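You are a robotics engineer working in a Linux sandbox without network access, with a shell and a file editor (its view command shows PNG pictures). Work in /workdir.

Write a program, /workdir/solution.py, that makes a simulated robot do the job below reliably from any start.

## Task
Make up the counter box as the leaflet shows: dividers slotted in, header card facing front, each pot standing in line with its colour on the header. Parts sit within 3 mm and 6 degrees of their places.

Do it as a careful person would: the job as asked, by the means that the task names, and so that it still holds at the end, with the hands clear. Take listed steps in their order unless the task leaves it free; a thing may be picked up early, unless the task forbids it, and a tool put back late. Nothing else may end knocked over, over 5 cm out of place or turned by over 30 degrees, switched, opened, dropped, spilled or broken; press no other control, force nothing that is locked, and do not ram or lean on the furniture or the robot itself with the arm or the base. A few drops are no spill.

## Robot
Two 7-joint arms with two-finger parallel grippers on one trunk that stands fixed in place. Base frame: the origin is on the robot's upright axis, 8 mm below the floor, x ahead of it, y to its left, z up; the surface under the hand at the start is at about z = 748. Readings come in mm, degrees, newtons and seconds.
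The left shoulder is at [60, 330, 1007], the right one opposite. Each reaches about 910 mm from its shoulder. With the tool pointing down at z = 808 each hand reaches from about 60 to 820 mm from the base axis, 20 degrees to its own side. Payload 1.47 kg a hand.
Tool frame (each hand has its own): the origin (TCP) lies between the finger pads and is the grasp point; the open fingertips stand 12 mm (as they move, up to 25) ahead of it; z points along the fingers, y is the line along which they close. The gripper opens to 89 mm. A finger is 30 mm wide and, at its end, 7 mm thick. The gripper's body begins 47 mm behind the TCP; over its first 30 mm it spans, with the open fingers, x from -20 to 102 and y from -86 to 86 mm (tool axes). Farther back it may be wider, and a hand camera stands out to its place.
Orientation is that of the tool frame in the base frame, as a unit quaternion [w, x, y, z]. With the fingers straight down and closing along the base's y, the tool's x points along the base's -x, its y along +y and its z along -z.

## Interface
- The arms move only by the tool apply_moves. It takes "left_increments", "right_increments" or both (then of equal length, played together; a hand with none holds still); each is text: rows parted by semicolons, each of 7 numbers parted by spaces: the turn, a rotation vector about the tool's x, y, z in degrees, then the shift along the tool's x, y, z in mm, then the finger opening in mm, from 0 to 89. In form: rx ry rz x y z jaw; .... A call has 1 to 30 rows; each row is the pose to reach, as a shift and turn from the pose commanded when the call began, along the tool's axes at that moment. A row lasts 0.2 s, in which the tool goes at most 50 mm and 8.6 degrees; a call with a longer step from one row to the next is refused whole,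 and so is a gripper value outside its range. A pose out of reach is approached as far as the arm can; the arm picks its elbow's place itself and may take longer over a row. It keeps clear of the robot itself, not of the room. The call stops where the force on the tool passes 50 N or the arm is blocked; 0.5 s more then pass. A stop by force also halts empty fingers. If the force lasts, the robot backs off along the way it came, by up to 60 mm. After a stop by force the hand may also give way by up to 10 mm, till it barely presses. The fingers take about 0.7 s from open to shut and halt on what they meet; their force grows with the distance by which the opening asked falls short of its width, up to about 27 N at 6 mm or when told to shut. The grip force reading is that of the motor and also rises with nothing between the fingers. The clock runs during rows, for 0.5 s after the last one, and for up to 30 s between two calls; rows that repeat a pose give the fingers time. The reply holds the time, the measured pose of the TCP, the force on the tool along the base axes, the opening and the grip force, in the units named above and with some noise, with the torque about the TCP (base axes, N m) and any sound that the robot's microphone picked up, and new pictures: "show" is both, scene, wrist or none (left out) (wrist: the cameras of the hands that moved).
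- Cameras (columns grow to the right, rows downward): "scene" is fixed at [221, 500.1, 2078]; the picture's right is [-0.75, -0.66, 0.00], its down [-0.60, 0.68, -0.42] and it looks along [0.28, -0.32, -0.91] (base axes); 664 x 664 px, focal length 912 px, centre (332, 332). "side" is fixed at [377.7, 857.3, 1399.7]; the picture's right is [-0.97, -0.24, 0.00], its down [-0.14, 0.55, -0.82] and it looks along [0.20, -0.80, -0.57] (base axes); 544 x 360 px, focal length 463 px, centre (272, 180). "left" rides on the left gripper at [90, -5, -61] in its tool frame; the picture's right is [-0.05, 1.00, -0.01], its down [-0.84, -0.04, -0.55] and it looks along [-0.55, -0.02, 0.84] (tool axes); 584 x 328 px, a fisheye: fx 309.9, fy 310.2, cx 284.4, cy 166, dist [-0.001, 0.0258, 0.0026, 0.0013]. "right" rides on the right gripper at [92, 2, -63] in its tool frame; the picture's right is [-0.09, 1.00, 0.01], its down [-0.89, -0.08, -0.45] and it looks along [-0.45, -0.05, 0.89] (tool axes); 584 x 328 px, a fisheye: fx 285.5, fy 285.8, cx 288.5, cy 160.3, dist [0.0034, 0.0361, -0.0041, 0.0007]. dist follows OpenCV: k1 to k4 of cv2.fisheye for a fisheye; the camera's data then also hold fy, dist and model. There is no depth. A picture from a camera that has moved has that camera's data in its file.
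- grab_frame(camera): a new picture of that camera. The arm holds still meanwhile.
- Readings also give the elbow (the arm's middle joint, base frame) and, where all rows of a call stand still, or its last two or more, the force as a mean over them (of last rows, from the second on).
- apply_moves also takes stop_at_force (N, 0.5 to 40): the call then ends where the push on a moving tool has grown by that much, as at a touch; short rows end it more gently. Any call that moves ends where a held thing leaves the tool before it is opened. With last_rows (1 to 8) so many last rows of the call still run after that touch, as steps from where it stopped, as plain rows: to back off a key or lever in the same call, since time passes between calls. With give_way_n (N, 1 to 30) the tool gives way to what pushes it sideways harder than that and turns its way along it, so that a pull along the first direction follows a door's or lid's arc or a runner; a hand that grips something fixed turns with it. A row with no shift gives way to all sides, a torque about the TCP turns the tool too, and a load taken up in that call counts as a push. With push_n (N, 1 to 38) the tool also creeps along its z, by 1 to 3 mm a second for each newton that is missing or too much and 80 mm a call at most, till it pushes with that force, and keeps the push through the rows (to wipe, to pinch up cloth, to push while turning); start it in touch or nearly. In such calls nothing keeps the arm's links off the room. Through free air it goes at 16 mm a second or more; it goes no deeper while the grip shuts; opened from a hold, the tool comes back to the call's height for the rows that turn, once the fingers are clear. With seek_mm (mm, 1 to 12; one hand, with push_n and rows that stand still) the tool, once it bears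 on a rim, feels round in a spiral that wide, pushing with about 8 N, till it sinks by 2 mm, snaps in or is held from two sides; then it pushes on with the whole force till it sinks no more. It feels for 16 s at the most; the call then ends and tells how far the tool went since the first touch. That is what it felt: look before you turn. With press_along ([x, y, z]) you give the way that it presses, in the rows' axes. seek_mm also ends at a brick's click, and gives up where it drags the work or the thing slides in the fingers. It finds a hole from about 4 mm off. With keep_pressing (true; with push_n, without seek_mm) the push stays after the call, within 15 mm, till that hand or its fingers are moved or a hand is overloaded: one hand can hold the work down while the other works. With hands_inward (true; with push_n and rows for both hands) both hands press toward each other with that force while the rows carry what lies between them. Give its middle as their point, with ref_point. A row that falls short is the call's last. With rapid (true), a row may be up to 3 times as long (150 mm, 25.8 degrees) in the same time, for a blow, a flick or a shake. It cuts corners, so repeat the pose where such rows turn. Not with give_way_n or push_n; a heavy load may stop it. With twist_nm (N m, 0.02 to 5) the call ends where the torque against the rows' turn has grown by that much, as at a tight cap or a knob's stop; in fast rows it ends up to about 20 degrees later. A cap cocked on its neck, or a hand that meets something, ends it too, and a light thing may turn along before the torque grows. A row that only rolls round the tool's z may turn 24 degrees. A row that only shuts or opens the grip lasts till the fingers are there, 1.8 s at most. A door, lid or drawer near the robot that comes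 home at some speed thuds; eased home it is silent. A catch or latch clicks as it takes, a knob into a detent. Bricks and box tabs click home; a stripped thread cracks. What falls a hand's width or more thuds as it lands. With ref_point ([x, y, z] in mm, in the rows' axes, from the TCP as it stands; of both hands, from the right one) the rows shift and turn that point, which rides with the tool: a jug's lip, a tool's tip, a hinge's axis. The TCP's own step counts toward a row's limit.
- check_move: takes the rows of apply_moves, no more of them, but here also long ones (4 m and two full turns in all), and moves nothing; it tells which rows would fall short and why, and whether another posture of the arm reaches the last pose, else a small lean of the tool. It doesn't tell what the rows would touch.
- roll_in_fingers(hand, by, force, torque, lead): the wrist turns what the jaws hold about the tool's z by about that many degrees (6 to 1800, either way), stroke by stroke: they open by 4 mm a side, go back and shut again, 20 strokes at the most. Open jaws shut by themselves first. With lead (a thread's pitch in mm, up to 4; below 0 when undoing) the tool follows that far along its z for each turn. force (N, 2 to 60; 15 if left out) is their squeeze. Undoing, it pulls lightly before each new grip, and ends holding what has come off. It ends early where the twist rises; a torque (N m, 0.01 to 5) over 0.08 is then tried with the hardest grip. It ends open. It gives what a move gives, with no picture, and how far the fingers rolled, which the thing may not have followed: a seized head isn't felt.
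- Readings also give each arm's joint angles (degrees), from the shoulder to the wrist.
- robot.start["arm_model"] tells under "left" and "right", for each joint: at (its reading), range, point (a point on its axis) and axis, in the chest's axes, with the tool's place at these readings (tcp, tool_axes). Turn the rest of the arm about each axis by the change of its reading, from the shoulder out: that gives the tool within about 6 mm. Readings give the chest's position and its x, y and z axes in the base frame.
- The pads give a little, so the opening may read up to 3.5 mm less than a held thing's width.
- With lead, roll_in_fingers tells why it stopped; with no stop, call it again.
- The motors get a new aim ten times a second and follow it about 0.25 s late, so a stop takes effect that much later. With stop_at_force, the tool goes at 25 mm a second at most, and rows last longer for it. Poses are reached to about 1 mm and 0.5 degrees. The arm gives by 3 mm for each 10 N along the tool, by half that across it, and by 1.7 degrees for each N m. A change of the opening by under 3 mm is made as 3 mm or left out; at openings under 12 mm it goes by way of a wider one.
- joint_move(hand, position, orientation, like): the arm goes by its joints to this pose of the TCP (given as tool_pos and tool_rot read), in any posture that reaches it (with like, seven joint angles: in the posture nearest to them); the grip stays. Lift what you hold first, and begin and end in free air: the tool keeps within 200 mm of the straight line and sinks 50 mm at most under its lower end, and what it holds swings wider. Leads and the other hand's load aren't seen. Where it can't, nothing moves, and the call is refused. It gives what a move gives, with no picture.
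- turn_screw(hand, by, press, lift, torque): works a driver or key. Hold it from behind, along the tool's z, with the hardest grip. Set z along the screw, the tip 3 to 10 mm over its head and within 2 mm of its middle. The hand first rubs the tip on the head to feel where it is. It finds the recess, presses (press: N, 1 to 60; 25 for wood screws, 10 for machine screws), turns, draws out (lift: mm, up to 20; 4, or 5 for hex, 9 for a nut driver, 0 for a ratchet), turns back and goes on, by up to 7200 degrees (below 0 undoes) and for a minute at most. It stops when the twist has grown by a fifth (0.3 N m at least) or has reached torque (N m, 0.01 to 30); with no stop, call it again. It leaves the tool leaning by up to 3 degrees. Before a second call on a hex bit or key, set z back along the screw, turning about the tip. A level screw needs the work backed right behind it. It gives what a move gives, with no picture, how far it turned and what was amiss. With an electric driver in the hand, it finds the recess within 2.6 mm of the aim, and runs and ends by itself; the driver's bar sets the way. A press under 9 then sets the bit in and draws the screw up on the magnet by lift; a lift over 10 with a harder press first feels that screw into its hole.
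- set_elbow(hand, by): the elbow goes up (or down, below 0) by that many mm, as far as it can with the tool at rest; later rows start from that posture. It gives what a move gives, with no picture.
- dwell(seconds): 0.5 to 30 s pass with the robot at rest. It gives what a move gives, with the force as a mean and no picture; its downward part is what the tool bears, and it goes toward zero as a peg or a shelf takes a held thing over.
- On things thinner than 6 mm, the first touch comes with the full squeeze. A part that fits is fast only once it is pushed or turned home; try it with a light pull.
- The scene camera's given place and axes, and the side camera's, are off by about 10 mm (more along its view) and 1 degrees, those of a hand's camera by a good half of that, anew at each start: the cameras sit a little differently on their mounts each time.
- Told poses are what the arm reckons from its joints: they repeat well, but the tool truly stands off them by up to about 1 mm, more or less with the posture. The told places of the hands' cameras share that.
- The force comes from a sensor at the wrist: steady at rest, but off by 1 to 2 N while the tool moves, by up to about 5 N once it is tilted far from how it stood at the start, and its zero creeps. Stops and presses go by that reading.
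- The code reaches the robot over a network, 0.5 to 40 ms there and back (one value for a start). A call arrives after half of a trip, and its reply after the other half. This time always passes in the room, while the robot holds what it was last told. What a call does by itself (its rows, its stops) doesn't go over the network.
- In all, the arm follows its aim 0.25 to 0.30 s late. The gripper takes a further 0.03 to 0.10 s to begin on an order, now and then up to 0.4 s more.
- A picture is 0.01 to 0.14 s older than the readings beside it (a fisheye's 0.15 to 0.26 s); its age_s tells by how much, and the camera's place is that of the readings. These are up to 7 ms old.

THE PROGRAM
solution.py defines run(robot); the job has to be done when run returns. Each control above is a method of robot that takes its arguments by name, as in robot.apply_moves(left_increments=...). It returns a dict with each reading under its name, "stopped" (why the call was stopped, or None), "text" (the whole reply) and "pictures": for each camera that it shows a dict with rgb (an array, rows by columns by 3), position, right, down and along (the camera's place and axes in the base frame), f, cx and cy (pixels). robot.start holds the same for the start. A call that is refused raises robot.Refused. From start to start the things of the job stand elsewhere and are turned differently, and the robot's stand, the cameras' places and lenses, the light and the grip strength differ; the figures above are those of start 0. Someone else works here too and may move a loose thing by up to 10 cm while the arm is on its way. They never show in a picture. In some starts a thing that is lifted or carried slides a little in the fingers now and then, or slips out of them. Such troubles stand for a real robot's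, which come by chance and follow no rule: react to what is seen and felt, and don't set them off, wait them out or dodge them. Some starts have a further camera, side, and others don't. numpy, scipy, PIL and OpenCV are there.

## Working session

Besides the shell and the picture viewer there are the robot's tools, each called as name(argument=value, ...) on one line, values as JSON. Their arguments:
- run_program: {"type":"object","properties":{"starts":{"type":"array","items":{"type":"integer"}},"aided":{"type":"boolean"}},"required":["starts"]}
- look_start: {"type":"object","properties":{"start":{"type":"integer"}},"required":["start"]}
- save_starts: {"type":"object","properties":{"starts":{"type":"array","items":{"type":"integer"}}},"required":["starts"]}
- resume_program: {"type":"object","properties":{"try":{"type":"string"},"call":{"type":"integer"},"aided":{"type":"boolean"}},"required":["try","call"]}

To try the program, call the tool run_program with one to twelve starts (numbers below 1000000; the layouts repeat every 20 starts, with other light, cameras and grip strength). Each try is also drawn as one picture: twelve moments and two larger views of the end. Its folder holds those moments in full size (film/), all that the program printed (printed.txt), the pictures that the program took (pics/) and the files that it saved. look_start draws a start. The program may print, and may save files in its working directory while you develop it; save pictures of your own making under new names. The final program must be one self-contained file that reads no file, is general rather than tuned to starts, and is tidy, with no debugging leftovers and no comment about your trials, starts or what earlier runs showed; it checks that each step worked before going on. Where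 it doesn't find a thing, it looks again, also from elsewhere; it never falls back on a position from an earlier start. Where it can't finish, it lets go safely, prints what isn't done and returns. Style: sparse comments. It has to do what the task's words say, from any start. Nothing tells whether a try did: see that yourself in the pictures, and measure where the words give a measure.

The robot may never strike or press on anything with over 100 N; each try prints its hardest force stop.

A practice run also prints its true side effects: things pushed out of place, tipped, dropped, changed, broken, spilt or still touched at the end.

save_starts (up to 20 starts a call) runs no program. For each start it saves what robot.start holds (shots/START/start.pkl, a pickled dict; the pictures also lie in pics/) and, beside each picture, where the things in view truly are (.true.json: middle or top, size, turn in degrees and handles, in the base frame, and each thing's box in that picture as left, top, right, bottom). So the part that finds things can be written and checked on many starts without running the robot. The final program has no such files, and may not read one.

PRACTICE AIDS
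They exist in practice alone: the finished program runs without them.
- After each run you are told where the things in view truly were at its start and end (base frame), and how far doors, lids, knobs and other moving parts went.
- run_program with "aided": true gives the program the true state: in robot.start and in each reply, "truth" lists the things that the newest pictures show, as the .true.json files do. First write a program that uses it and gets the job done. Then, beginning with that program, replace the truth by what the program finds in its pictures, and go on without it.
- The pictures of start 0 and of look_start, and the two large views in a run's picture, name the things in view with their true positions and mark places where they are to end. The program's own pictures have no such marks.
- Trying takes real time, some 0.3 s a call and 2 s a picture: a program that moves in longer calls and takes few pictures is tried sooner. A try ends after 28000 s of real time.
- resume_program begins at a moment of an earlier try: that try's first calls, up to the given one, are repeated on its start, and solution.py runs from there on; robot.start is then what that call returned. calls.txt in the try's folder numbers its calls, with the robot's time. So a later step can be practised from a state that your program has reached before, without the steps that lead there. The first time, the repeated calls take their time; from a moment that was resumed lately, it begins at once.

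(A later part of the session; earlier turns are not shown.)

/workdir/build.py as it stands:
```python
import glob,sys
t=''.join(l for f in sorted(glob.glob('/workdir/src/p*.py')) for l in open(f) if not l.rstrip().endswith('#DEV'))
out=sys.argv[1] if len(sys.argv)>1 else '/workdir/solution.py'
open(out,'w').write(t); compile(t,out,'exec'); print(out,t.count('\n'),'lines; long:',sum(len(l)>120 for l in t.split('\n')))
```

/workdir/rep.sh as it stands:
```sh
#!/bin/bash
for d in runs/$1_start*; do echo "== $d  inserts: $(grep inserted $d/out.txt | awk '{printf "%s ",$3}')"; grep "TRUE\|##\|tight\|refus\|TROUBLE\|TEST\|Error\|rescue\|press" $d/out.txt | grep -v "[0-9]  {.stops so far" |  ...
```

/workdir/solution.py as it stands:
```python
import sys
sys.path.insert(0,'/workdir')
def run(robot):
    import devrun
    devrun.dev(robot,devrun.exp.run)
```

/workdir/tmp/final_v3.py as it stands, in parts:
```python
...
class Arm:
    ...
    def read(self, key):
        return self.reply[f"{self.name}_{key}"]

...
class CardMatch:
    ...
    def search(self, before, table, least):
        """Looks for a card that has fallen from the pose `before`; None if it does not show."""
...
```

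run_program(starts=[336,340,341,342,343,344,345,346,347,348], aided=true)

```text
start 336: the program ran to its end; ended at 844 s after 556 calls; force stops 0; side effects: none; picture: runs/043_start336/film.png
truly, at the start (base frame, mm): long divider middle [754.0, -114.0, 766.0], turned 80.0 degrees; short divider middle [737.0, -349.0, 766.0], turned 166.0 degrees; short divider middle [728.0, -383.0, 766.0], turned 166.0 degrees; short divider middle [719.0, -418.0, 766.0], turned 166.0 degrees; short divider middle [711.0, -453.0, 766.0], turned 166.0 degrees; header card middle [821.0, 109.0, 809.0], turned -94.0 degrees; red bolt pot middle [682.0, 155.0, 770.0], turned -87.0 degrees; red bolt pot middle [610.0, -312.0, 770.0], turned -47.0 degrees; gold bolt pot middle [555.0, -305.0, 770.0], turned -24.0 degrees; gold bolt pot middle [499.0, 49.0, 770.0], turned 6.0 degrees; green bolt pot middle [468.0, 1.0, 770.0], turned -8.0 degrees; green bolt pot middle [708.0, 229.0, 770.0], turned 32.0 degrees; blue bolt pot middle [614.0, -402.0, 770.0], turned 94.0 degrees; blue bolt pot middle [618.0, 115.0, 770.0], turned 171.0 degrees; purple bolt pot middle [732.0, 95.0, 770.0], turned -178.0 degrees; purple bolt pot middle [432.0, -360.0, 770.0], turned -140.0 degrees
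truly, at the end (base frame, mm): long divider middle [620.0, -104.0, 767.0], turned 83.0 degrees; short divider middle [629.0, -25.0, 767.0], turned 173.0 degrees; short divider middle [623.0, -78.0, 767.0], turned 174.0 degrees; short divider middle [617.0, -131.0, 767.0], turned 173.0 degrees; short divider middle [611.0, -183.0, 767.0], turned 173.0 degrees; header card middle [680.0, -110.0, 810.0], turned -97.0 degrees; red bolt pot middle [606.0, 5.0, 777.0], turned -131.0 degrees; red bolt pot middle [658.0, -3.0, 777.0], turned 11.0 degrees; gold bolt pot middle [652.0, -56.0, 777.0], turned -24.0 degrees; gold bolt pot middle [600.0, -49.0, 777.0], turned -24.0 degrees; green bolt pot middle [646.0, -108.0, 777.0], turned 51.0 degrees; green bolt pot middle [594.0, -101.0, 777.0], turned -13.0 degrees; blue bolt pot middle [640.0, -161.0, 777.0], turned 93.0 degrees; blue bolt pot middle [588.0, -153.0, 777.0], turned 160.0 degrees; purple bolt pot middle [582.0, -206.0, 777.0], turned -163.0 degrees; purple bolt pot middle [635.0, -212.0, 777.0], turned -80.0 degrees
END ok GOOD long 0.2 short 0.4 head 1.2 pot 1.4 pots 10

start 340: the program ran to its end; ended at 1111 s after 757 calls; force stops 0; side effects: none; picture: runs/043_start340/film.png
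truly, at the start (base frame, mm): long divider middle [744.0, 78.0, 773.0], turned 95.0 degrees; short divider middle [727.0, -124.0, 773.0], turned -180.0 degrees; short divider middle [727.0, -160.0, 773.0], turned -180.0 degrees; short divider middle [727.0, -196.0, 773.0], turned -180.0 degrees; short divider middle [727.0, -232.0, 773.0], turned 180.0 degrees; header card middle [815.0, 257.0, 817.0], turned -106.0 degrees; red bolt pot middle [672.0, 351.0, 777.0], turned -114.0 degrees; red bolt pot middle [629.0, -125.0, 777.0], turned -72.0 degrees; gold bolt pot middle [464.0, -139.0, 777.0], turned -39.0 degrees; gold bolt pot middle [503.0, 254.0, 777.0], turned 1.0 degrees; green bolt pot middle [587.0, 354.0, 777.0], turned 60.0 degrees; green bolt pot middle [679.0, 426.0, 777.0], turned 136.0 degrees; blue bolt pot middle [623.0, -215.0, 777.0], turned 116.0 degrees; blue bolt pot middle [651.0, 275.0, 777.0], turned 168.0 degrees; purple bolt pot middle [731.0, 248.0, 777.0], turned -164.0 degrees; purple bolt pot middle [550.0, -220.0, 777.0], turned -108.0 degrees
truly, at the end (base frame, mm): long divider middle [612.0, 85.0, 774.0], turned 86.0 degrees; short divider middle [617.0, 164.0, 774.0], turned 176.0 degrees; short divider middle [613.0, 111.0, 774.0], turned 176.0 degrees; short divider middle [609.0, 59.0, 774.0], turned 176.0 degrees; short divider middle [605.0, 6.0, 774.0], turned 176.0 degrees; header card middle [672.0, 80.0, 818.0], turned -94.0 degrees; red bolt pot middle [646.0, 189.0, 784.0], turned -41.0 degrees; red bolt pot middle [593.0, 192.0, 784.0], turned -117.0 degrees; gold bolt pot middle [590.0, 140.0, 784.0], turned -39.0 degrees; gold bolt pot middle [642.0, 136.0, 784.0], turned 1.0 degrees; green bolt pot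 middle [585.0, 87.0, 784.0], turned 21.0 degrees; green bolt pot middle [639.0, 83.0, 784.0], turned 76.0 degrees; blue bolt pot middle [581.0, 34.0, 784.0], turned 162.0 degrees; blue bolt pot middle [635.0, 30.0, 784.0], turned 168.0 degrees; purple bolt pot middle [578.0, -19.0, 784.0], turned 107.0 degrees; purple bolt pot middle [630.0, -23.0, 784.0], turned -48.0 degrees
END ok GOOD long 1.0 short 0.4 head 1.4 pot 1.6 pots 10

start 341: the program ran to its end; ended at 588 s after 429 calls; force stops 0; side effects: none; picture: runs/043_start341/film.png
truly, at the start (base frame, mm): long divider middle [748.0, 15.0, 764.0], turned 91.0 degrees; short divider middle [736.0, -184.0, 764.0], turned -170.0 degrees; short divider middle [742.0, -219.0, 764.0], turned -170.0 degrees; short divider middle [748.0, -255.0, 764.0], turned -170.0 degrees; short divider middle [755.0, -290.0, 764.0], turned -170.0 degrees; header card middle [822.0, 204.0, 808.0], turned -94.0 degrees; red bolt pot middle [673.0, 315.0, 768.0], turned -84.0 degrees; red bolt pot middle [645.0, -209.0, 768.0], turned -58.0 degrees; gold bolt pot middle [466.0, -109.0, 768.0], turned -26.0 degrees; gold bolt pot middle [603.0, 310.0, 768.0], turned 32.0 degrees; green bolt pot middle [460.0, 97.0, 768.0], turned 8.0 degrees; green bolt pot middle [741.0, 281.0, 768.0], turned -42.0 degrees; blue bolt pot middle [654.0, -304.0, 768.0], turned 103.0 degrees; blue bolt pot middle [558.0, 238.0, 768.0], turned 180.0 degrees; purple bolt pot middle [731.0, 205.0, 768.0], turned -174.0 degrees; purple bolt pot middle [542.0, -271.0, 768.0], turned -163.0 degrees
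truly, at the end (base frame, mm): long divider middle [625.0, 3.0, 765.0], turned 88.0 degrees; short divider middle [627.0, 83.0, 765.0], turned 178.0 degrees; short divider middle [625.0, 30.0, 765.0], turned 178.0 degrees; short divider middle [623.0, -23.0, 765.0], turned 178.0 degrees; short divider middle [621.0, -76.0, 765.0], turned 178.0 degrees; header card middle [685.0, 1.0, 809.0], turned -92.0 degrees; red bolt pot middle [602.0, 111.0, 775.0], turned -129.0 degrees; red bolt pot middle [654.0, 108.0, 775.0], turned 3.0 degrees; gold bolt pot middle [653.0, 56.0, 775.0], turned -26.0 degrees; gold bolt pot middle [601.0, 58.0, 775.0], turned 32.0 degrees; green bolt pot middle [652.0, 2.0, 775.0], turned 68.0 degrees; green bolt pot middle [597.0, 3.0, 775.0], turned -132.0 degrees; blue bolt pot middle [650.0, -51.0, 775.0], turned 103.0 degrees; blue bolt pot middle [596.0, -49.0, 775.0], turned 150.0 degrees; purple bolt pot middle [595.0, -101.0, 775.0], turned -159.0 degrees; purple bolt pot middle [648.0, -104.0, 775.0], turned -103.0 degrees
END ok GOOD long 1.1 short 0.1 head 1.2 pot 1.6 pots 10

start 342: the program ran to its end; ended at 666 s after 495 calls; force stops 0; side effects: none; picture: runs/043_start342/film.png
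truly, at the start (base frame, mm): long divider middle [806.0, 73.0, 772.0], turned 89.0 degrees; short divider middle [762.0, -208.0, 772.0], turned -176.0 degrees; short divider middle [764.0, -244.0, 772.0], turned -176.0 degrees; short divider middle [767.0, -280.0, 772.0], turned -176.0 degrees; short divider middle [770.0, -316.0, 772.0], turned -176.0 degrees; header card middle [916.0, 147.0, 816.0], turned -118.0 degrees; red bolt pot middle [666.0, 276.0, 776.0], turned -100.0 degrees; red bolt pot middle [655.0, -193.0, 776.0], turned -42.0 degrees; gold bolt pot middle [499.0, -145.0, 776.0], turned -91.0 degrees; gold bolt pot middle [513.0, 296.0, 776.0], turned 36.0 degrees; green bolt pot middle [494.0, 163.0, 776.0], turned 27.0 degrees; green bolt pot middle [731.0, 341.0, 776.0], turned -66.0 degrees; blue bolt pot middle [552.0, -187.0, 776.0], turned 99.0 degrees; blue bolt pot middle [598.0, 240.0, 776.0], turned 155.0 degrees; purple bolt pot middle [745.0, 211.0, 776.0], turned -60.0 degrees; purple bolt pot middle [467.0, -224.0, 776.0], turned -86.0 degrees
truly, at the end (base frame, mm): long divider middle [644.0, 10.0, 773.0], turned 89.0 degrees; short divider middle [645.0, 90.0, 773.0], turned 179.0 degrees; short divider middle [644.0, 36.0, 773.0], turned 179.0 degrees; short divider middle [644.0, -16.0, 773.0], turned 179.0 degrees; short divider middle [643.0, -69.0, 773.0], turned 179.0 degrees; header card middle [705.0, 10.0, 816.0], turned -91.0 degrees; red bolt pot middle [619.0, 116.0, 783.0], turned -160.0 degrees; red bolt pot middle [673.0, 115.0, 783.0], turned 18.0 degrees; gold bolt pot middle [672.0, 62.0, 783.0], turned -30.0 degrees; gold bolt pot middle [619.0, 65.0, 783.0], turned 6.0 degrees; green bolt pot middle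 [671.0, 11.0, 783.0], turned 27.0 degrees; green bolt pot middle [618.0, 11.0, 783.0], turned -111.0 degrees; blue bolt pot middle [670.0, -43.0, 783.0], turned 159.0 degrees; blue bolt pot middle [618.0, -42.0, 783.0], turned 156.0 degrees; purple bolt pot middle [616.0, -96.0, 783.0], turned -105.0 degrees; purple bolt pot middle [670.0, -95.0, 783.0], turned -115.0 degrees
END ok GOOD long 0.2 short 0.8 head 1.2 pot 1.7 pots 10

start 343: the program ran to its end; ended at 595 s after 433 calls; force stops 0; side effects: none; picture: runs/043_start343/film.png
truly, at the start (base frame, mm): long divider middle [754.0, -6.0, 770.0], turned 79.0 degrees; short divider middle [735.0, -224.0, 770.0], turned -175.0 degrees; short divider middle [737.0, -259.0, 770.0], turned -175.0 degrees; short divider middle [740.0, -295.0, 770.0], turned -175.0 degrees; short divider middle [743.0, -331.0, 770.0], turned -175.0 degrees; header card middle [839.0, 210.0, 813.0], turned -99.0 degrees; red bolt pot middle [689.0, 271.0, 774.0], turned -88.0 degrees; red bolt pot middle [636.0, -206.0, 774.0], turned -42.0 degrees; gold bolt pot middle [511.0, -91.0, 774.0], turned -30.0 degrees; gold bolt pot middle [520.0, 258.0, 774.0], turned 4.0 degrees; green bolt pot middle [586.0, 233.0, 774.0], turned 38.0 degrees; green bolt pot middle [758.0, 299.0, 774.0], turned 102.0 degrees; blue bolt pot middle [633.0, -315.0, 774.0], turned 147.0 degrees; blue bolt pot middle [678.0, 202.0, 774.0], turned 166.0 degrees; purple bolt pot middle [750.0, 218.0, 774.0], turned 132.0 degrees; purple bolt pot middle [518.0, -190.0, 774.0], turned -91.0 degrees
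truly, at the end (base frame, mm): long divider middle [637.0, -8.0, 771.0], turned 86.0 degrees; short divider middle [643.0, 72.0, 771.0], turned 176.0 degrees; short divider middle [639.0, 19.0, 771.0], turned 176.0 degrees; short divider middle [635.0, -34.0, 771.0], turned 176.0 degrees; short divider middle [631.0, -87.0, 771.0], turned 176.0 degrees; header card middle [698.0, -13.0, 814.0], turned -94.0 degrees; red bolt pot middle [619.0, 101.0, 781.0], turned -133.0 degrees; red bolt pot middle [672.0, 95.0, 781.0], turned 18.0 degrees; gold bolt pot middle [668.0, 44.0, 781.0], turned -15.0 degrees; gold bolt pot middle [614.0, 47.0, 781.0], turned -55.0 degrees; green bolt pot middle [663.0, -9.0, 781.0], turned -22.0 degrees; green bolt pot middle [611.0, -5.0, 781.0], turned 13.0 degrees; blue bolt pot middle [660.0, -63.0, 781.0], turned 148.0 degrees; blue bolt pot middle [607.0, -59.0, 781.0], turned 166.0 degrees; purple bolt pot middle [603.0, -111.0, 781.0], turned 42.0 degrees; purple bolt pot middle [655.0, -116.0, 781.0], turned -30.0 degrees
END ok GOOD long 0.5 short 0.2 head 1.6 pot 1.3 pots 10

start 344: the program ran to its end; ended at 682 s after 496 calls; force stops 0; side effects: none; picture: runs/043_start344/film.png
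truly, at the start (base frame, mm): long divider middle [737.0, -149.0, 762.0], turned 75.0 degrees; short divider middle [742.0, -341.0, 762.0], turned 166.0 degrees; short divider middle [733.0, -375.0, 762.0], turned 166.0 degrees; short divider middle [724.0, -410.0, 762.0], turned 166.0 degrees; short divider middle [715.0, -445.0, 762.0], turned 166.0 degrees; header card middle [860.0, 37.0, 806.0], turned -70.0 degrees; red bolt pot middle [663.0, 178.0, 766.0], turned -92.0 degrees; red bolt pot middle [631.0, -318.0, 766.0], turned -76.0 degrees; gold bolt pot middle [425.0, -259.0, 766.0], turned -33.0 degrees; gold bolt pot middle [592.0, 200.0, 766.0], turned 47.0 degrees; green bolt pot middle [464.0, 73.0, 766.0], turned 135.0 degrees; green bolt pot middle [738.0, 197.0, 766.0], turned 88.0 degrees; blue bolt pot middle [622.0, -385.0, 766.0], turned 134.0 degrees; blue bolt pot middle [578.0, 120.0, 766.0], turned 139.0 degrees; purple bolt pot middle [752.0, 62.0, 766.0], turned -167.0 degrees; purple bolt pot middle [516.0, -384.0, 766.0], turned -113.0 degrees
truly, at the end (base frame, mm): long divider middle [616.0, -102.0, 763.0], turned 87.0 degrees; short divider middle [621.0, -22.0, 763.0], turned 177.0 degrees; short divider middle [618.0, -75.0, 763.0], turned 177.0 degrees; short divider middle [615.0, -128.0, 763.0], turned 176.0 degrees; short divider middle [612.0, -181.0, 763.0], turned 177.0 degrees; header card middle [675.0, -104.0, 806.0], turned -93.0 degrees; red bolt pot middle [596.0, 7.0, 773.0], turned -137.0 degrees; red bolt pot middle [649.0, 3.0, 773.0], turned -16.0 degrees; gold bolt pot middle [646.0, -49.0, 773.0], turned -33.0 degrees; gold bolt pot middle [593.0, -47.0, 773.0], turned 2.0 degrees; green bolt pot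 middle [643.0, -103.0, 773.0], turned -166.0 degrees; green bolt pot middle [590.0, -100.0, 773.0], turned 26.0 degrees; blue bolt pot middle [586.0, -152.0, 773.0], turned 133.0 degrees; blue bolt pot middle [639.0, -155.0, 773.0], turned 139.0 degrees; purple bolt pot middle [584.0, -206.0, 773.0], turned -151.0 degrees; purple bolt pot middle [637.0, -209.0, 773.0], turned -52.0 degrees
END ok GOOD long 0.7 short 0.1 head 1.7/1deg pot 1.4 pots 10

start 345: the program ran to its end; ended at 589 s after 438 calls; force stops 0; side effects: none; picture: runs/043_start345/film.png
truly, at the start (base frame, mm): long divider middle [717.0, 37.0, 772.0], turned 109.0 degrees; short divider middle [753.0, -156.0, 772.0], turned 175.0 degrees; short divider middle [750.0, -192.0, 772.0], turned 175.0 degrees; short divider middle [747.0, -228.0, 772.0], turned 175.0 degrees; short divider middle [744.0, -264.0, 772.0], turned 175.0 degrees; header card middle [742.0, 229.0, 815.0], turned -77.0 degrees; red bolt pot middle [594.0, 326.0, 776.0], turned -99.0 degrees; red bolt pot middle [618.0, -179.0, 776.0], turned 117.0 degrees; gold bolt pot middle [419.0, -79.0, 776.0], turned -3.0 degrees; gold bolt pot middle [413.0, 260.0, 776.0], turned 2.0 degrees; green bolt pot middle [451.0, 97.0, 776.0], turned 84.0 degrees; green bolt pot middle [662.0, 303.0, 776.0], turned 121.0 degrees; blue bolt pot middle [635.0, -242.0, 776.0], turned 130.0 degrees; blue bolt pot middle [559.0, 265.0, 776.0], turned -170.0 degrees; purple bolt pot middle [667.0, 247.0, 776.0], turned -163.0 degrees; purple bolt pot middle [520.0, -200.0, 776.0], turned -126.0 degrees
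truly, at the end (base frame, mm): long divider middle [585.0, 24.0, 773.0], turned 94.0 degrees; short divider middle [579.0, 104.0, 773.0], turned -176.0 degrees; short divider middle [583.0, 51.0, 773.0], turned -176.0 degrees; short divider middle [587.0, -2.0, 773.0], turned -176.0 degrees; short divider middle [590.0, -55.0, 773.0], turned -176.0 degrees; header card middle [645.0, 27.0, 816.0], turned -86.0 degrees; red bolt pot middle [552.0, 129.0, 783.0], turned -144.0 degrees; red bolt pot middle [604.0, 131.0, 783.0], turned 177.0 degrees; gold bolt pot middle [608.0, 78.0, 783.0], turned 56.0 degrees; gold bolt pot middle [554.0, 75.0, 783.0], turned 2.0 degrees; green bolt pot middle [611.0, 26.0, 783.0], turned 83.0 degrees; green bolt pot middle [559.0, 22.0, 783.0], turned 62.0 degrees; blue bolt pot middle [615.0, -27.0, 783.0], turned -170.0 degrees; blue bolt pot middle [562.0, -30.0, 783.0], turned 159.0 degrees; purple bolt pot middle [565.0, -84.0, 783.0], turned 152.0 degrees; purple bolt pot middle [618.0, -79.0, 783.0], turned -156.0 degrees
END ok GOOD long 0.6 short 0.4 head 1.8 pot 1.3 pots 10

start 346: the program ran to its end; ended at 673 s after 480 calls; force stops 0; side effects: none; picture: runs/043_start346/film.png
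truly, at the start (base frame, mm): long divider middle [725.0, -172.0, 769.0], turned 77.0 degrees; short divider middle [708.0, -391.0, 769.0], turned 172.0 degrees; short divider middle [704.0, -427.0, 769.0], turned 172.0 degrees; short divider middle [699.0, -463.0, 769.0], turned 172.0 degrees; short divider middle [694.0, -498.0, 769.0], turned 172.0 degrees; header card middle [842.0, 19.0, 812.0], turned -66.0 degrees; red bolt pot middle [662.0, 143.0, 773.0], turned -98.0 degrees; red bolt pot middle [600.0, -381.0, 773.0], turned -43.0 degrees; gold bolt pot middle [514.0, -368.0, 773.0], turned -6.0 degrees; gold bolt pot middle [438.0, 72.0, 773.0], turned 39.0 degrees; green bolt pot middle [516.0, 49.0, 773.0], turned 83.0 degrees; green bolt pot middle [726.0, 137.0, 773.0], turned 72.0 degrees; blue bolt pot middle [587.0, -444.0, 773.0], turned 120.0 degrees; blue bolt pot middle [568.0, 67.0, 773.0], turned -168.0 degrees; purple bolt pot middle [622.0, 56.0, 773.0], turned 72.0 degrees; purple bolt pot middle [509.0, -444.0, 773.0], turned -127.0 degrees
truly, at the end (base frame, mm): long divider middle [593.0, -161.0, 770.0], turned 85.0 degrees; short divider middle [599.0, -82.0, 770.0], turned 175.0 degrees; short divider middle [595.0, -135.0, 770.0], turned 175.0 degrees; short divider middle [591.0, -187.0, 770.0], turned 175.0 degrees; short divider middle [587.0, -241.0, 770.0], turned 175.0 degrees; header card middle [653.0, -166.0, 813.0], turned -95.0 degrees; red bolt pot middle [628.0, -58.0, 780.0], turned -158.0 degrees; red bolt pot middle [575.0, -54.0, 780.0], turned -118.0 degrees; gold bolt pot middle [571.0, -106.0, 780.0], turned 8.0 degrees; gold bolt pot middle [623.0, -110.0, 780.0], turned 39.0 degrees; green bolt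 pot middle [619.0, -164.0, 780.0], turned 22.0 degrees; green bolt pot middle [566.0, -159.0, 780.0], turned 27.0 degrees; blue bolt pot middle [562.0, -212.0, 780.0], turned 75.0 degrees; blue bolt pot middle [615.0, -216.0, 780.0], turned -169.0 degrees; purple bolt pot middle [557.0, -265.0, 780.0], turned 101.0 degrees; purple bolt pot middle [610.0, -269.0, 780.0], turned 173.0 degrees
END ok GOOD long 0.2 short 0.7 head 0.6 pot 1.6 pots 10

start 347: the program ran to its end; ended at 671 s after 483 calls; force stops 0; side effects: none; picture: runs/043_start347/film.png
truly, at the start (base frame, mm): long divider middle [749.0, -18.0, 767.0], turned 76.0 degrees; short divider middle [777.0, -198.0, 767.0], turned 163.0 degrees; short divider middle [767.0, -233.0, 767.0], turned 163.0 degrees; short divider middle [756.0, -267.0, 767.0], turned 163.0 degrees; short divider middle [746.0, -302.0, 767.0], turned 163.0 degrees; header card middle [827.0, 233.0, 810.0], turned -94.0 degrees; red bolt pot middle [620.0, 273.0, 771.0], turned -79.0 degrees; red bolt pot middle [648.0, -188.0, 771.0], turned -47.0 degrees; gold bolt pot middle [540.0, -183.0, 771.0], turned -60.0 degrees; gold bolt pot middle [421.0, 226.0, 771.0], turned 49.0 degrees; green bolt pot middle [476.0, 105.0, 771.0], turned -174.0 degrees; green bolt pot middle [606.0, 349.0, 771.0], turned 103.0 degrees; blue bolt pot middle [657.0, -281.0, 771.0], turned 142.0 degrees; blue bolt pot middle [615.0, 208.0, 771.0], turned 160.0 degrees; purple bolt pot middle [702.0, 232.0, 771.0], turned -139.0 degrees; purple bolt pot middle [600.0, -311.0, 771.0], turned -133.0 degrees
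truly, at the end (base frame, mm): long divider middle [607.0, 3.0, 768.0], turned 95.0 degrees; short divider middle [600.0, 81.0, 768.0], turned -175.0 degrees; short divider middle [605.0, 29.0, 768.0], turned -175.0 degrees; short divider middle [610.0, -24.0, 768.0], turned -174.0 degrees; short divider middle [615.0, -76.0, 768.0], turned -175.0 degrees; header card middle [668.0, 7.0, 811.0], turned -85.0 degrees; red bolt pot middle [572.0, 106.0, 778.0], turned -124.0 degrees; red bolt pot middle [625.0, 110.0, 778.0], turned 14.0 degrees; gold bolt pot middle [576.0, 54.0, 778.0], turned -60.0 degrees; gold bolt pot middle [628.0, 58.0, 778.0], turned 49.0 degrees; green bolt pot middle [633.0, 5.0, 778.0], turned -115.0 degrees; green bolt pot middle [582.0, 0.0, 778.0], turned 57.0 degrees; blue bolt pot middle [638.0, -48.0, 778.0], turned 141.0 degrees; blue bolt pot middle [586.0, -53.0, 778.0], turned 145.0 degrees; purple bolt pot middle [591.0, -106.0, 778.0], turned -124.0 degrees; purple bolt pot middle [644.0, -100.0, 778.0], turned 167.0 degrees
END ok GOOD long 0.7 short 0.6 head 1.5 pot 1.3 pots 10

start 348: the program ran to its end; ended at 616 s after 455 calls; force stops 0; side effects: none; picture: runs/043_start348/film.png
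truly, at the start (base frame, mm): long divider middle [762.0, -84.0, 771.0], turned 84.0 degrees; short divider middle [742.0, -258.0, 771.0], turned 171.0 degrees; short divider middle [736.0, -294.0, 771.0], turned -8.0 degrees; short divider middle [731.0, -329.0, 771.0], turned 171.0 degrees; short divider middle [726.0, -365.0, 771.0], turned 171.0 degrees; header card middle [823.0, 199.0, 815.0], turned -99.0 degrees; red bolt pot middle [671.0, 258.0, 775.0], turned -95.0 degrees; red bolt pot middle [635.0, -235.0, 775.0], turned -55.0 degrees; gold bolt pot middle [484.0, -118.0, 775.0], turned -38.0 degrees; gold bolt pot middle [470.0, 182.0, 775.0], turned -12.0 degrees; green bolt pot middle [565.0, 200.0, 775.0], turned 83.0 degrees; green bolt pot middle [742.0, 240.0, 775.0], turned 96.0 degrees; blue bolt pot middle [606.0, -322.0, 775.0], turned 143.0 degrees; blue bolt pot middle [670.0, 177.0, 775.0], turned 169.0 degrees; purple bolt pot middle [747.0, 118.0, 775.0], turned -158.0 degrees; purple bolt pot middle [482.0, -295.0, 775.0], turned -95.0 degrees
truly, at the end (base frame, mm): long divider middle [616.0, -29.0, 772.0], turned 84.0 degrees; short divider middle [623.0, 50.0, 772.0], turned 174.0 degrees; short divider middle [618.0, -3.0, 772.0], turned -6.0 degrees; short divider middle [613.0, -55.0, 772.0], turned 175.0 degrees; short divider middle [607.0, -109.0, 772.0], turned 175.0 degrees; header card middle [675.0, -36.0, 816.0], turned -95.0 degrees; red bolt pot middle [599.0, 79.0, 782.0], turned -139.0 degrees; red bolt pot middle [652.0, 74.0, 782.0], turned 6.0 degrees; gold bolt pot middle [647.0, 21.0, 782.0], turned -35.0 degrees; gold bolt pot middle [594.0, 27.0, 782.0], turned -13.0 degrees; green bolt pot middle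 [642.0, -31.0, 782.0], turned 113.0 degrees; green bolt pot middle [589.0, -26.0, 782.0], turned 5.0 degrees; blue bolt pot middle [637.0, -85.0, 782.0], turned 144.0 degrees; blue bolt pot middle [584.0, -79.0, 782.0], turned 169.0 degrees; purple bolt pot middle [579.0, -132.0, 782.0], turned -142.0 degrees; purple bolt pot middle [632.0, -137.0, 782.0], turned -35.0 degrees
END ok GOOD long 0.8 short 0.7 head 0.9 pot 1.0 pots 10
```

```bash
cd /workdir && ./rep.sh 043 170; echo; grep -h SWING runs/043_start*/out.txt | wc -l; grep SWING runs/043_start*/out.txt | sed 's/runs.043_start//;s/.out.txt: *SWING//' | sort -k4 -n | head -40; grep -h SWING runs/043_start*/out.txt | awk '{print int($9/25)*25}' | sort -n | uniq -c
```

```text
== runs/043_start336  inserts: -0.4 -0.1 -0.6 -1.1 17.0 39.3 0.3 
TRUE hold short divider [  1.7   0.4 -10.4] tilt 0
TRUE hold short divider [  1.7   0.4 -11.4] tilt 0
## call 170 235.0 row 4 (right hand): the held thing left the tool
TROUBLE the short divider slipped out of the fingers
TRUE new short divider [ 708. -450.  766.] yaw 165.0 tilt 0 [747.0, 785.0] in box [ 127. -333.  -24.]
rescue: card at [ 708. -450.  767.] 165 179
rescue plan right tips [36.  0. 15.] z [ 0.25 -0.08 -0.97] (0, 16, 3)
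TRUE hold short divider [-0.  -0.3 -0.1] tilt 104
pressed -0.6 r t 494.2 F [-2.1, -1.4, 8.0] gap 0.0 slack 152 [2, 30, 14, 103, -9, 47, 27] 
TRUE hold blue [ 1.5 -0.3 -2.7] tilt 1
TRUE hold red [-1.4 -0.2 -5.6] tilt 0
== runs/043_start340  inserts: -0.2 0.7 0.3 0.9 0.3 -0.4 
TRUE new short divider [ 727. -193.  773.] yaw -179.0 tilt 0 [754.0, 792.0] in box [ 135. -270.  -25.]
TRUE new short divider [ 728. -229.  773.] yaw -179.0 tilt 0 [754.0, 792.0] in box [ 138. -306.  -25.]
TRUE new blue [ 567. -279.  777.] yaw 117.0 tilt 0 [748.0, 806.0] in box [ -19. -367.  -21.]
TROUBLE the blue pot is not where it was
swing refused [-41.9, 5.7, 37.4, 119.5, 62.5, 61.9, -113.9] [ 27.  20.   0. 110.   0.  60.  13.] it found no way there; nothing moved
## call 286 400.3 row 4 (left hand): the held thing left the tool
TROUBLE the green pot slipped out of the fingers
TRUE new green [543. 345. 767.] yaw 88.0 tilt 89 [741.0, 793.0] in box [-88. 254. -31.]
## call 385 544.0 row 6 (left hand): the held thing left the tool
TROUBLE the red pot slipped out of the fingers
TRUE new red [665. 300. 777.] yaw -101.0 tilt 0 [748.0, 806.0] in box [ 37. 218. -21.]
rescue plan green pot [545. 345. 767.] axis [-1.    0.03  0.02] left 7.2 slant -90 jaw 58 tips [ 9. -0. 30.] z [-0.02  0.04 -1.  ] rest 1.0
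SWING l room 150 backdrop low 211 sink 14  rescue advance
pic 107 rescue l call 501 t 712.2 [-2, 14, 1, 123, -3, 43, 0]
## call 506 719.0 row 7 (left hand): the held thing left the tool
TROUBLE the green pot slipped out of the fingers
TRUE new green [543. 350. 767.] yaw 88.0 tilt 89 [746.0, 789.0] in box [-88. 259. -31.]
rescue plan green pot [545. 350. 767.] axis [-1.    0.04  0.02] left 7.3 slant -90 jaw 58 tips [ 9. -0. 30.] z [-0.01  0.03 -1.  ] rest 1.1
SWING l room 150 backdrop low 211 sink 14  rescue advance
pic 123 rescue l call 569 t 816.5 [-1, 14, 0, 123, -2, 43, -2]
## call 574 823.7 row 8 (left hand): the held thing left the tool
TROUBLE the green pot slipped out of the fingers
TRUE new green [544. 372. 767.] yaw 88.0 tilt 89 [740.0, 794.0] in box [-89. 281. -31.]
rescue plan green pot [545. 371. 767.] axis [-1.    0.08  0.03] left 7.3 slant -90 jaw 58 tips [ 9. -0. 30.] z [-0.03 -0.01 -1.  ] rest 1.1
SWING l room 150 backdrop low 211 sink 15  rescue advance
pic 139 rescue l call 637 t 922.2 [6, 15, -12, 121, 5, 44, -13]
TRUE new green [481.  95. 767.] yaw 92.0 tilt 89 [741.0, 794.0] in box [-131.   -0.  -31.]
rescue plan green pot [481.  95. 765.] axis [-0.99  0.01  0.12] right 4.1 slant 60 jaw 58 tips [ 8.  0. 26.] z [ 0.39  0.05 -0.92] rest 0.6
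SWING l room 150 backdrop low 226 sink 8  park rescue
SWING r room 150 backdrop low 237 sink 3  rescue advance
pic 143 rescue r call 665 t 972.0 [66, 24, -17, 118, -23, 23, -106]
TRUE new green [429.  48. 777.] yaw 66.0 tilt 0 [748.0, 806.0] in box [-180.  -51.  -21.]
== runs/043_start341  inserts: -0.4 0.6 -0.2 0.9 -0.7 -0.1 
== runs/043_start342  inserts: 0.7 0.5 -0.8 0.3 38.3 -0.3 4.5 -0.7 
TRUE hold long divider [1.4 0.1 3.6] tilt 8
pressed -0.2 r t 136.3 F [-2.1, -1.8, 7.0] gap 0.0 slack 71 [18, 45, 11, 77, -9, 58, -58] 
pressed -0.6 r t 142.9 F [-0.9, -0.6, 5.9] gap 0.0 slack 43 [21, 53, 15, 65, -4, 57, -55] 
pressed -0.2 r t 271.7 F [-1.9, -1.0, 7.9] gap 0.0 slack 83 [20, 42, 4, 81, -3, 56, 26] 
TRUE new blue [619. 294. 776.] yaw 156.0 tilt 0 [747.0, 805.0] in box [-29. 284. -20.]
TROUBLE the blue pot is not where it was
TRUE new header card [702.  19. 923.] yaw -91.0 tilt 9 [842.0, 1005.0] in box [ 57.  10. 127.]
== runs/043_start343  inserts: 0.3 0.5 -1.2 0.3 0.7 -0.3 
== runs/043_start344  inserts: 0.4 1.4 -0.7 0.4 -0.5 -0.2 
TRUE hold short divider [ 0.6  0.  -3.8] tilt 4
pressed -1.5 r t 251.7 F [-1.8, 0.0, 6.0] gap 0.0 slack 149 [9, 30, 6, 102, -4, 46, 21] 
TRUE hold blue [-1.3 -0.  -2.9] tilt 0
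TRUE new green [766. 129. 766.] yaw 87.0 tilt 0 [737.0, 795.0] in box [137. 238. -21.]
TROUBLE the green pot is not where it was
== runs/043_start345  inserts: 0.1 0.4 0.4 0.5 0.2 -0.3 
== runs/043_start346  inserts: -0.7 0.3 -0.1 2.0 1.7 41.0 -0.7 
TRUE hold short divider [-2.5  0.8 -3.4] tilt 0
TRUE hold short divider [-1.7  0.1 -2.3] tilt 0
TRUE hold gold [ 0.9  0.1 -6.1] tilt 0
TRUE new gold [ 462. -353.  773.] yaw -7.0 tilt 0 [744.0, 802.0] in box [-113. -203.  -21.]
TROUBLE the gold pot is not where it was
TRUE hold green [-0.9  0.4 -2.5] tilt 1
== runs/043_start347  inserts: 0.5 1.2 1.2 -0.3 0.9 -0.1 
pressed -1.1 r t 139.1 F [-1.7, -1.8, 7.9] gap 0.0 slack 104 [15, 39, 14, 88, -11, 53, -62] 
pressed -1.0 r t 145.8 F [-2.0, -1.4, 6.0] gap 0.0 slack 58 [25, 49, 14, 71, -12, 60, -53] 
TRUE hold gold [-2.9  0.2 -2. ] tilt 0
TRUE hold gold [-0.8  0.6 -2.7] tilt 0
TRUE new purple [738. 298. 771.] yaw -139.0 tilt 0 [742.0, 800.0] in box [159. 281. -20.]
TROUBLE the purple pot is not where it was
== runs/043_start348  inserts: 0.5 0.8 -0.1 0.8 -0.7 40.7 -0.3 

572
340 r room -1 red low 48 sink 186  view_from overview
340 r room -1 red low 51 sink 184  view_from overview
340 r room -0 purple low 47 sink 187  view_from overview
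340 r room 3 red low 55 sink 180  view_from overview
340 r room 4 purple low 52 sink 182  view_from overview
336 r room 30 header low 112 sink 120  view_from views_round
348 l room 38 header low 126 sink 97  reach_out take
346 l room 41 header low 138 sink 98  reach_out take
347 l room 45 hand low 231 sink 3  park take
342 l room 47 hand low 221 sink 5  park take
336 l room 50 hand low 224 sink 6  post slot_in
336 r room 55 short low 167 sink 72  view_from overview
344 l room 56 header low 149 sink 90  reach_out take
346 l room 70 hand low 227 sink 7  park take
348 r room 72 header low 189 sink 43  view_from views_round
344 r room 73 header low 174 sink 58  view_from views_round
347 l room 75 header low 199 sink 23  park finish
343 r room 76 header low 180 sink 52  view_from views_round
342 l room 77 header low 191 sink 35  park finish
343 l room 77 header low 161 sink 61  reach_out take
347 r room 77 purple low 117 sink 117  view_from overview
336 l room 78 short low 221 sink 14  post slot_in
344 l room 78 hand low 228 sink 4  park take
347 l room 78 header low 181 sink 55  view_from views_round
348 r room 78 backdrop low 158 sink 76  reach_out take
340 l room 79 green low 190 sink 47  view_from views_round
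340 l room 80 header low 183 sink 39  reach_out take
345 l room 80 header low 205 sink 20  park finish
336 r room 83 short low 192 sink 37  view_from views_round
340 l room 83 hand low 226 sink 1  park take
336 r room 84 header low 177 sink 55  view_from views_round
340 l room 84 red low 189 sink 48  view_from views_round
346 l room 84 header low 181 sink 52  view_from sight
336 r room 85 short low 161 sink 80  view_from views_round
341 l room 85 header low 194 sink 43  view_from views_round
340 l room 86 green low 208 sink 23  view_from views_round
340 l room 86 red low 211 sink 24  view_from views_round
347 l room 86 header low 182 sink 38  reach_out take
336 r room 87 short low 185 sink 53  view_from views_round
340 l room 87 red low 187 sink 49  view_from overview
    373 0
    102 25
     74 50
     15 75
      3 100
      5 175
```

```bash
cd /workdir && python build.py && cp solution.py tmp/final_v3.py && rm -rf tmp/src_v3 && cp -r src tmp/src_v3 && python - <<'E'
import ast,re,collections
s=open('solution.py').read(); t=ast.parse(s)
names=collections.Counter(re.findall(r'[A-Za-z_]\w*',s))
defs=[n.name for n in ast.walk(t) if isinstance(n,(ast.FunctionDef,ast.ClassDef))]
for n in t.body:
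    if isinstance(n,ast.Assign):
        for x in ast.walk(n.targets[0]):
            if isinstance(x,ast.Name): defs.append(x.id)
    if isinstance(n,(ast.Import,ast.ImportFrom)): defs+=[a.asname or a.name for a in n.names]
print('unused',[d for d in defs if names[d]<2 and not d.startswith('__')])
# unused locals / args
for f in ast.walk(t):
    if isinstance(f,ast.FunctionDef):
        st={x.id for x in ast.walk(f) if isinstance(x,ast.Name) and isinstance(x.ctx,ast.Store)}|{a.arg for a in f.args.args}
        ld={x.id for x in ast.walk(f) if isinstance(x,ast.Name) and isinstance(x.ctx,ast.Load)}
        u=st-ld-{'_','self'}
        if u: print(f.name,u)
import builtins
g={}; exec(compile(s,'s','exec'),g)
allst={x.id for x in ast.walk(t) if isinstance(x,ast.Name) and isinstance(x.ctx,ast.Store)}|{a.arg for a in ast.walk(t) if isinstance(a,ast.arg)}|set(defs)|{h.name for h in ast.walk(t) if isinstance(h,ast.ExceptHandler)}
print('undefined',{x.id for x in ast.walk(t) if isinstance(x,ast.Name)}-allst-set(dir(builtins)))
print([l for l in s.split('\n') if re.search(r'print\(|open\(|truth|DEV|say\(',l)])
print('\n'.join(l.strip() for l in s.split('\n') if '#' in l))
E
```

```text
/workdir/solution.py 2569 lines; long: 0
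unused []
undefined set()
['            print("The counter box is made up.")', '            print(f"Stopped: {trouble}. Not done: {\', \'.join(name for name, _, _ in steps)}.")']
# ---------------------------------------------------------------- geometry
# ---------------------------------------------------------------- arms
STRETCH = 648.9           # shoulder to wrist, arm straight
# ---------------------------------------------------------------- shapes
# Box frame: middle of the liner's rim, x to the back, y to the left.
# ---------------------------------------------------------------- pictures
# ---------------------------------------------------------------- matching
# ---------------------------------------------------------------- the box
# ---------------------------------------------------------------- cards
# ---------------------------------------------------------------- pots
# ---------------------------------------------------------------- the bench
SWING_HEIGHT = 255.0      # a swing by the joints sags, and must still clear the header
WORK_DEPTH = 218.0        # the hands keep out of the leaflet's room, this far behind the box
# ---------------------------------------------------------------- grips
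HALF_IN = 26.0            # a card this far above its seat stands by itself
# ---------------------------------------------------------------- dividers and header
for _ in range(5):                    # a card that is gripped askew comes into line as it rises
# ---------------------------------------------------------------- pots
# ---------------------------------------------------------------- the job
```

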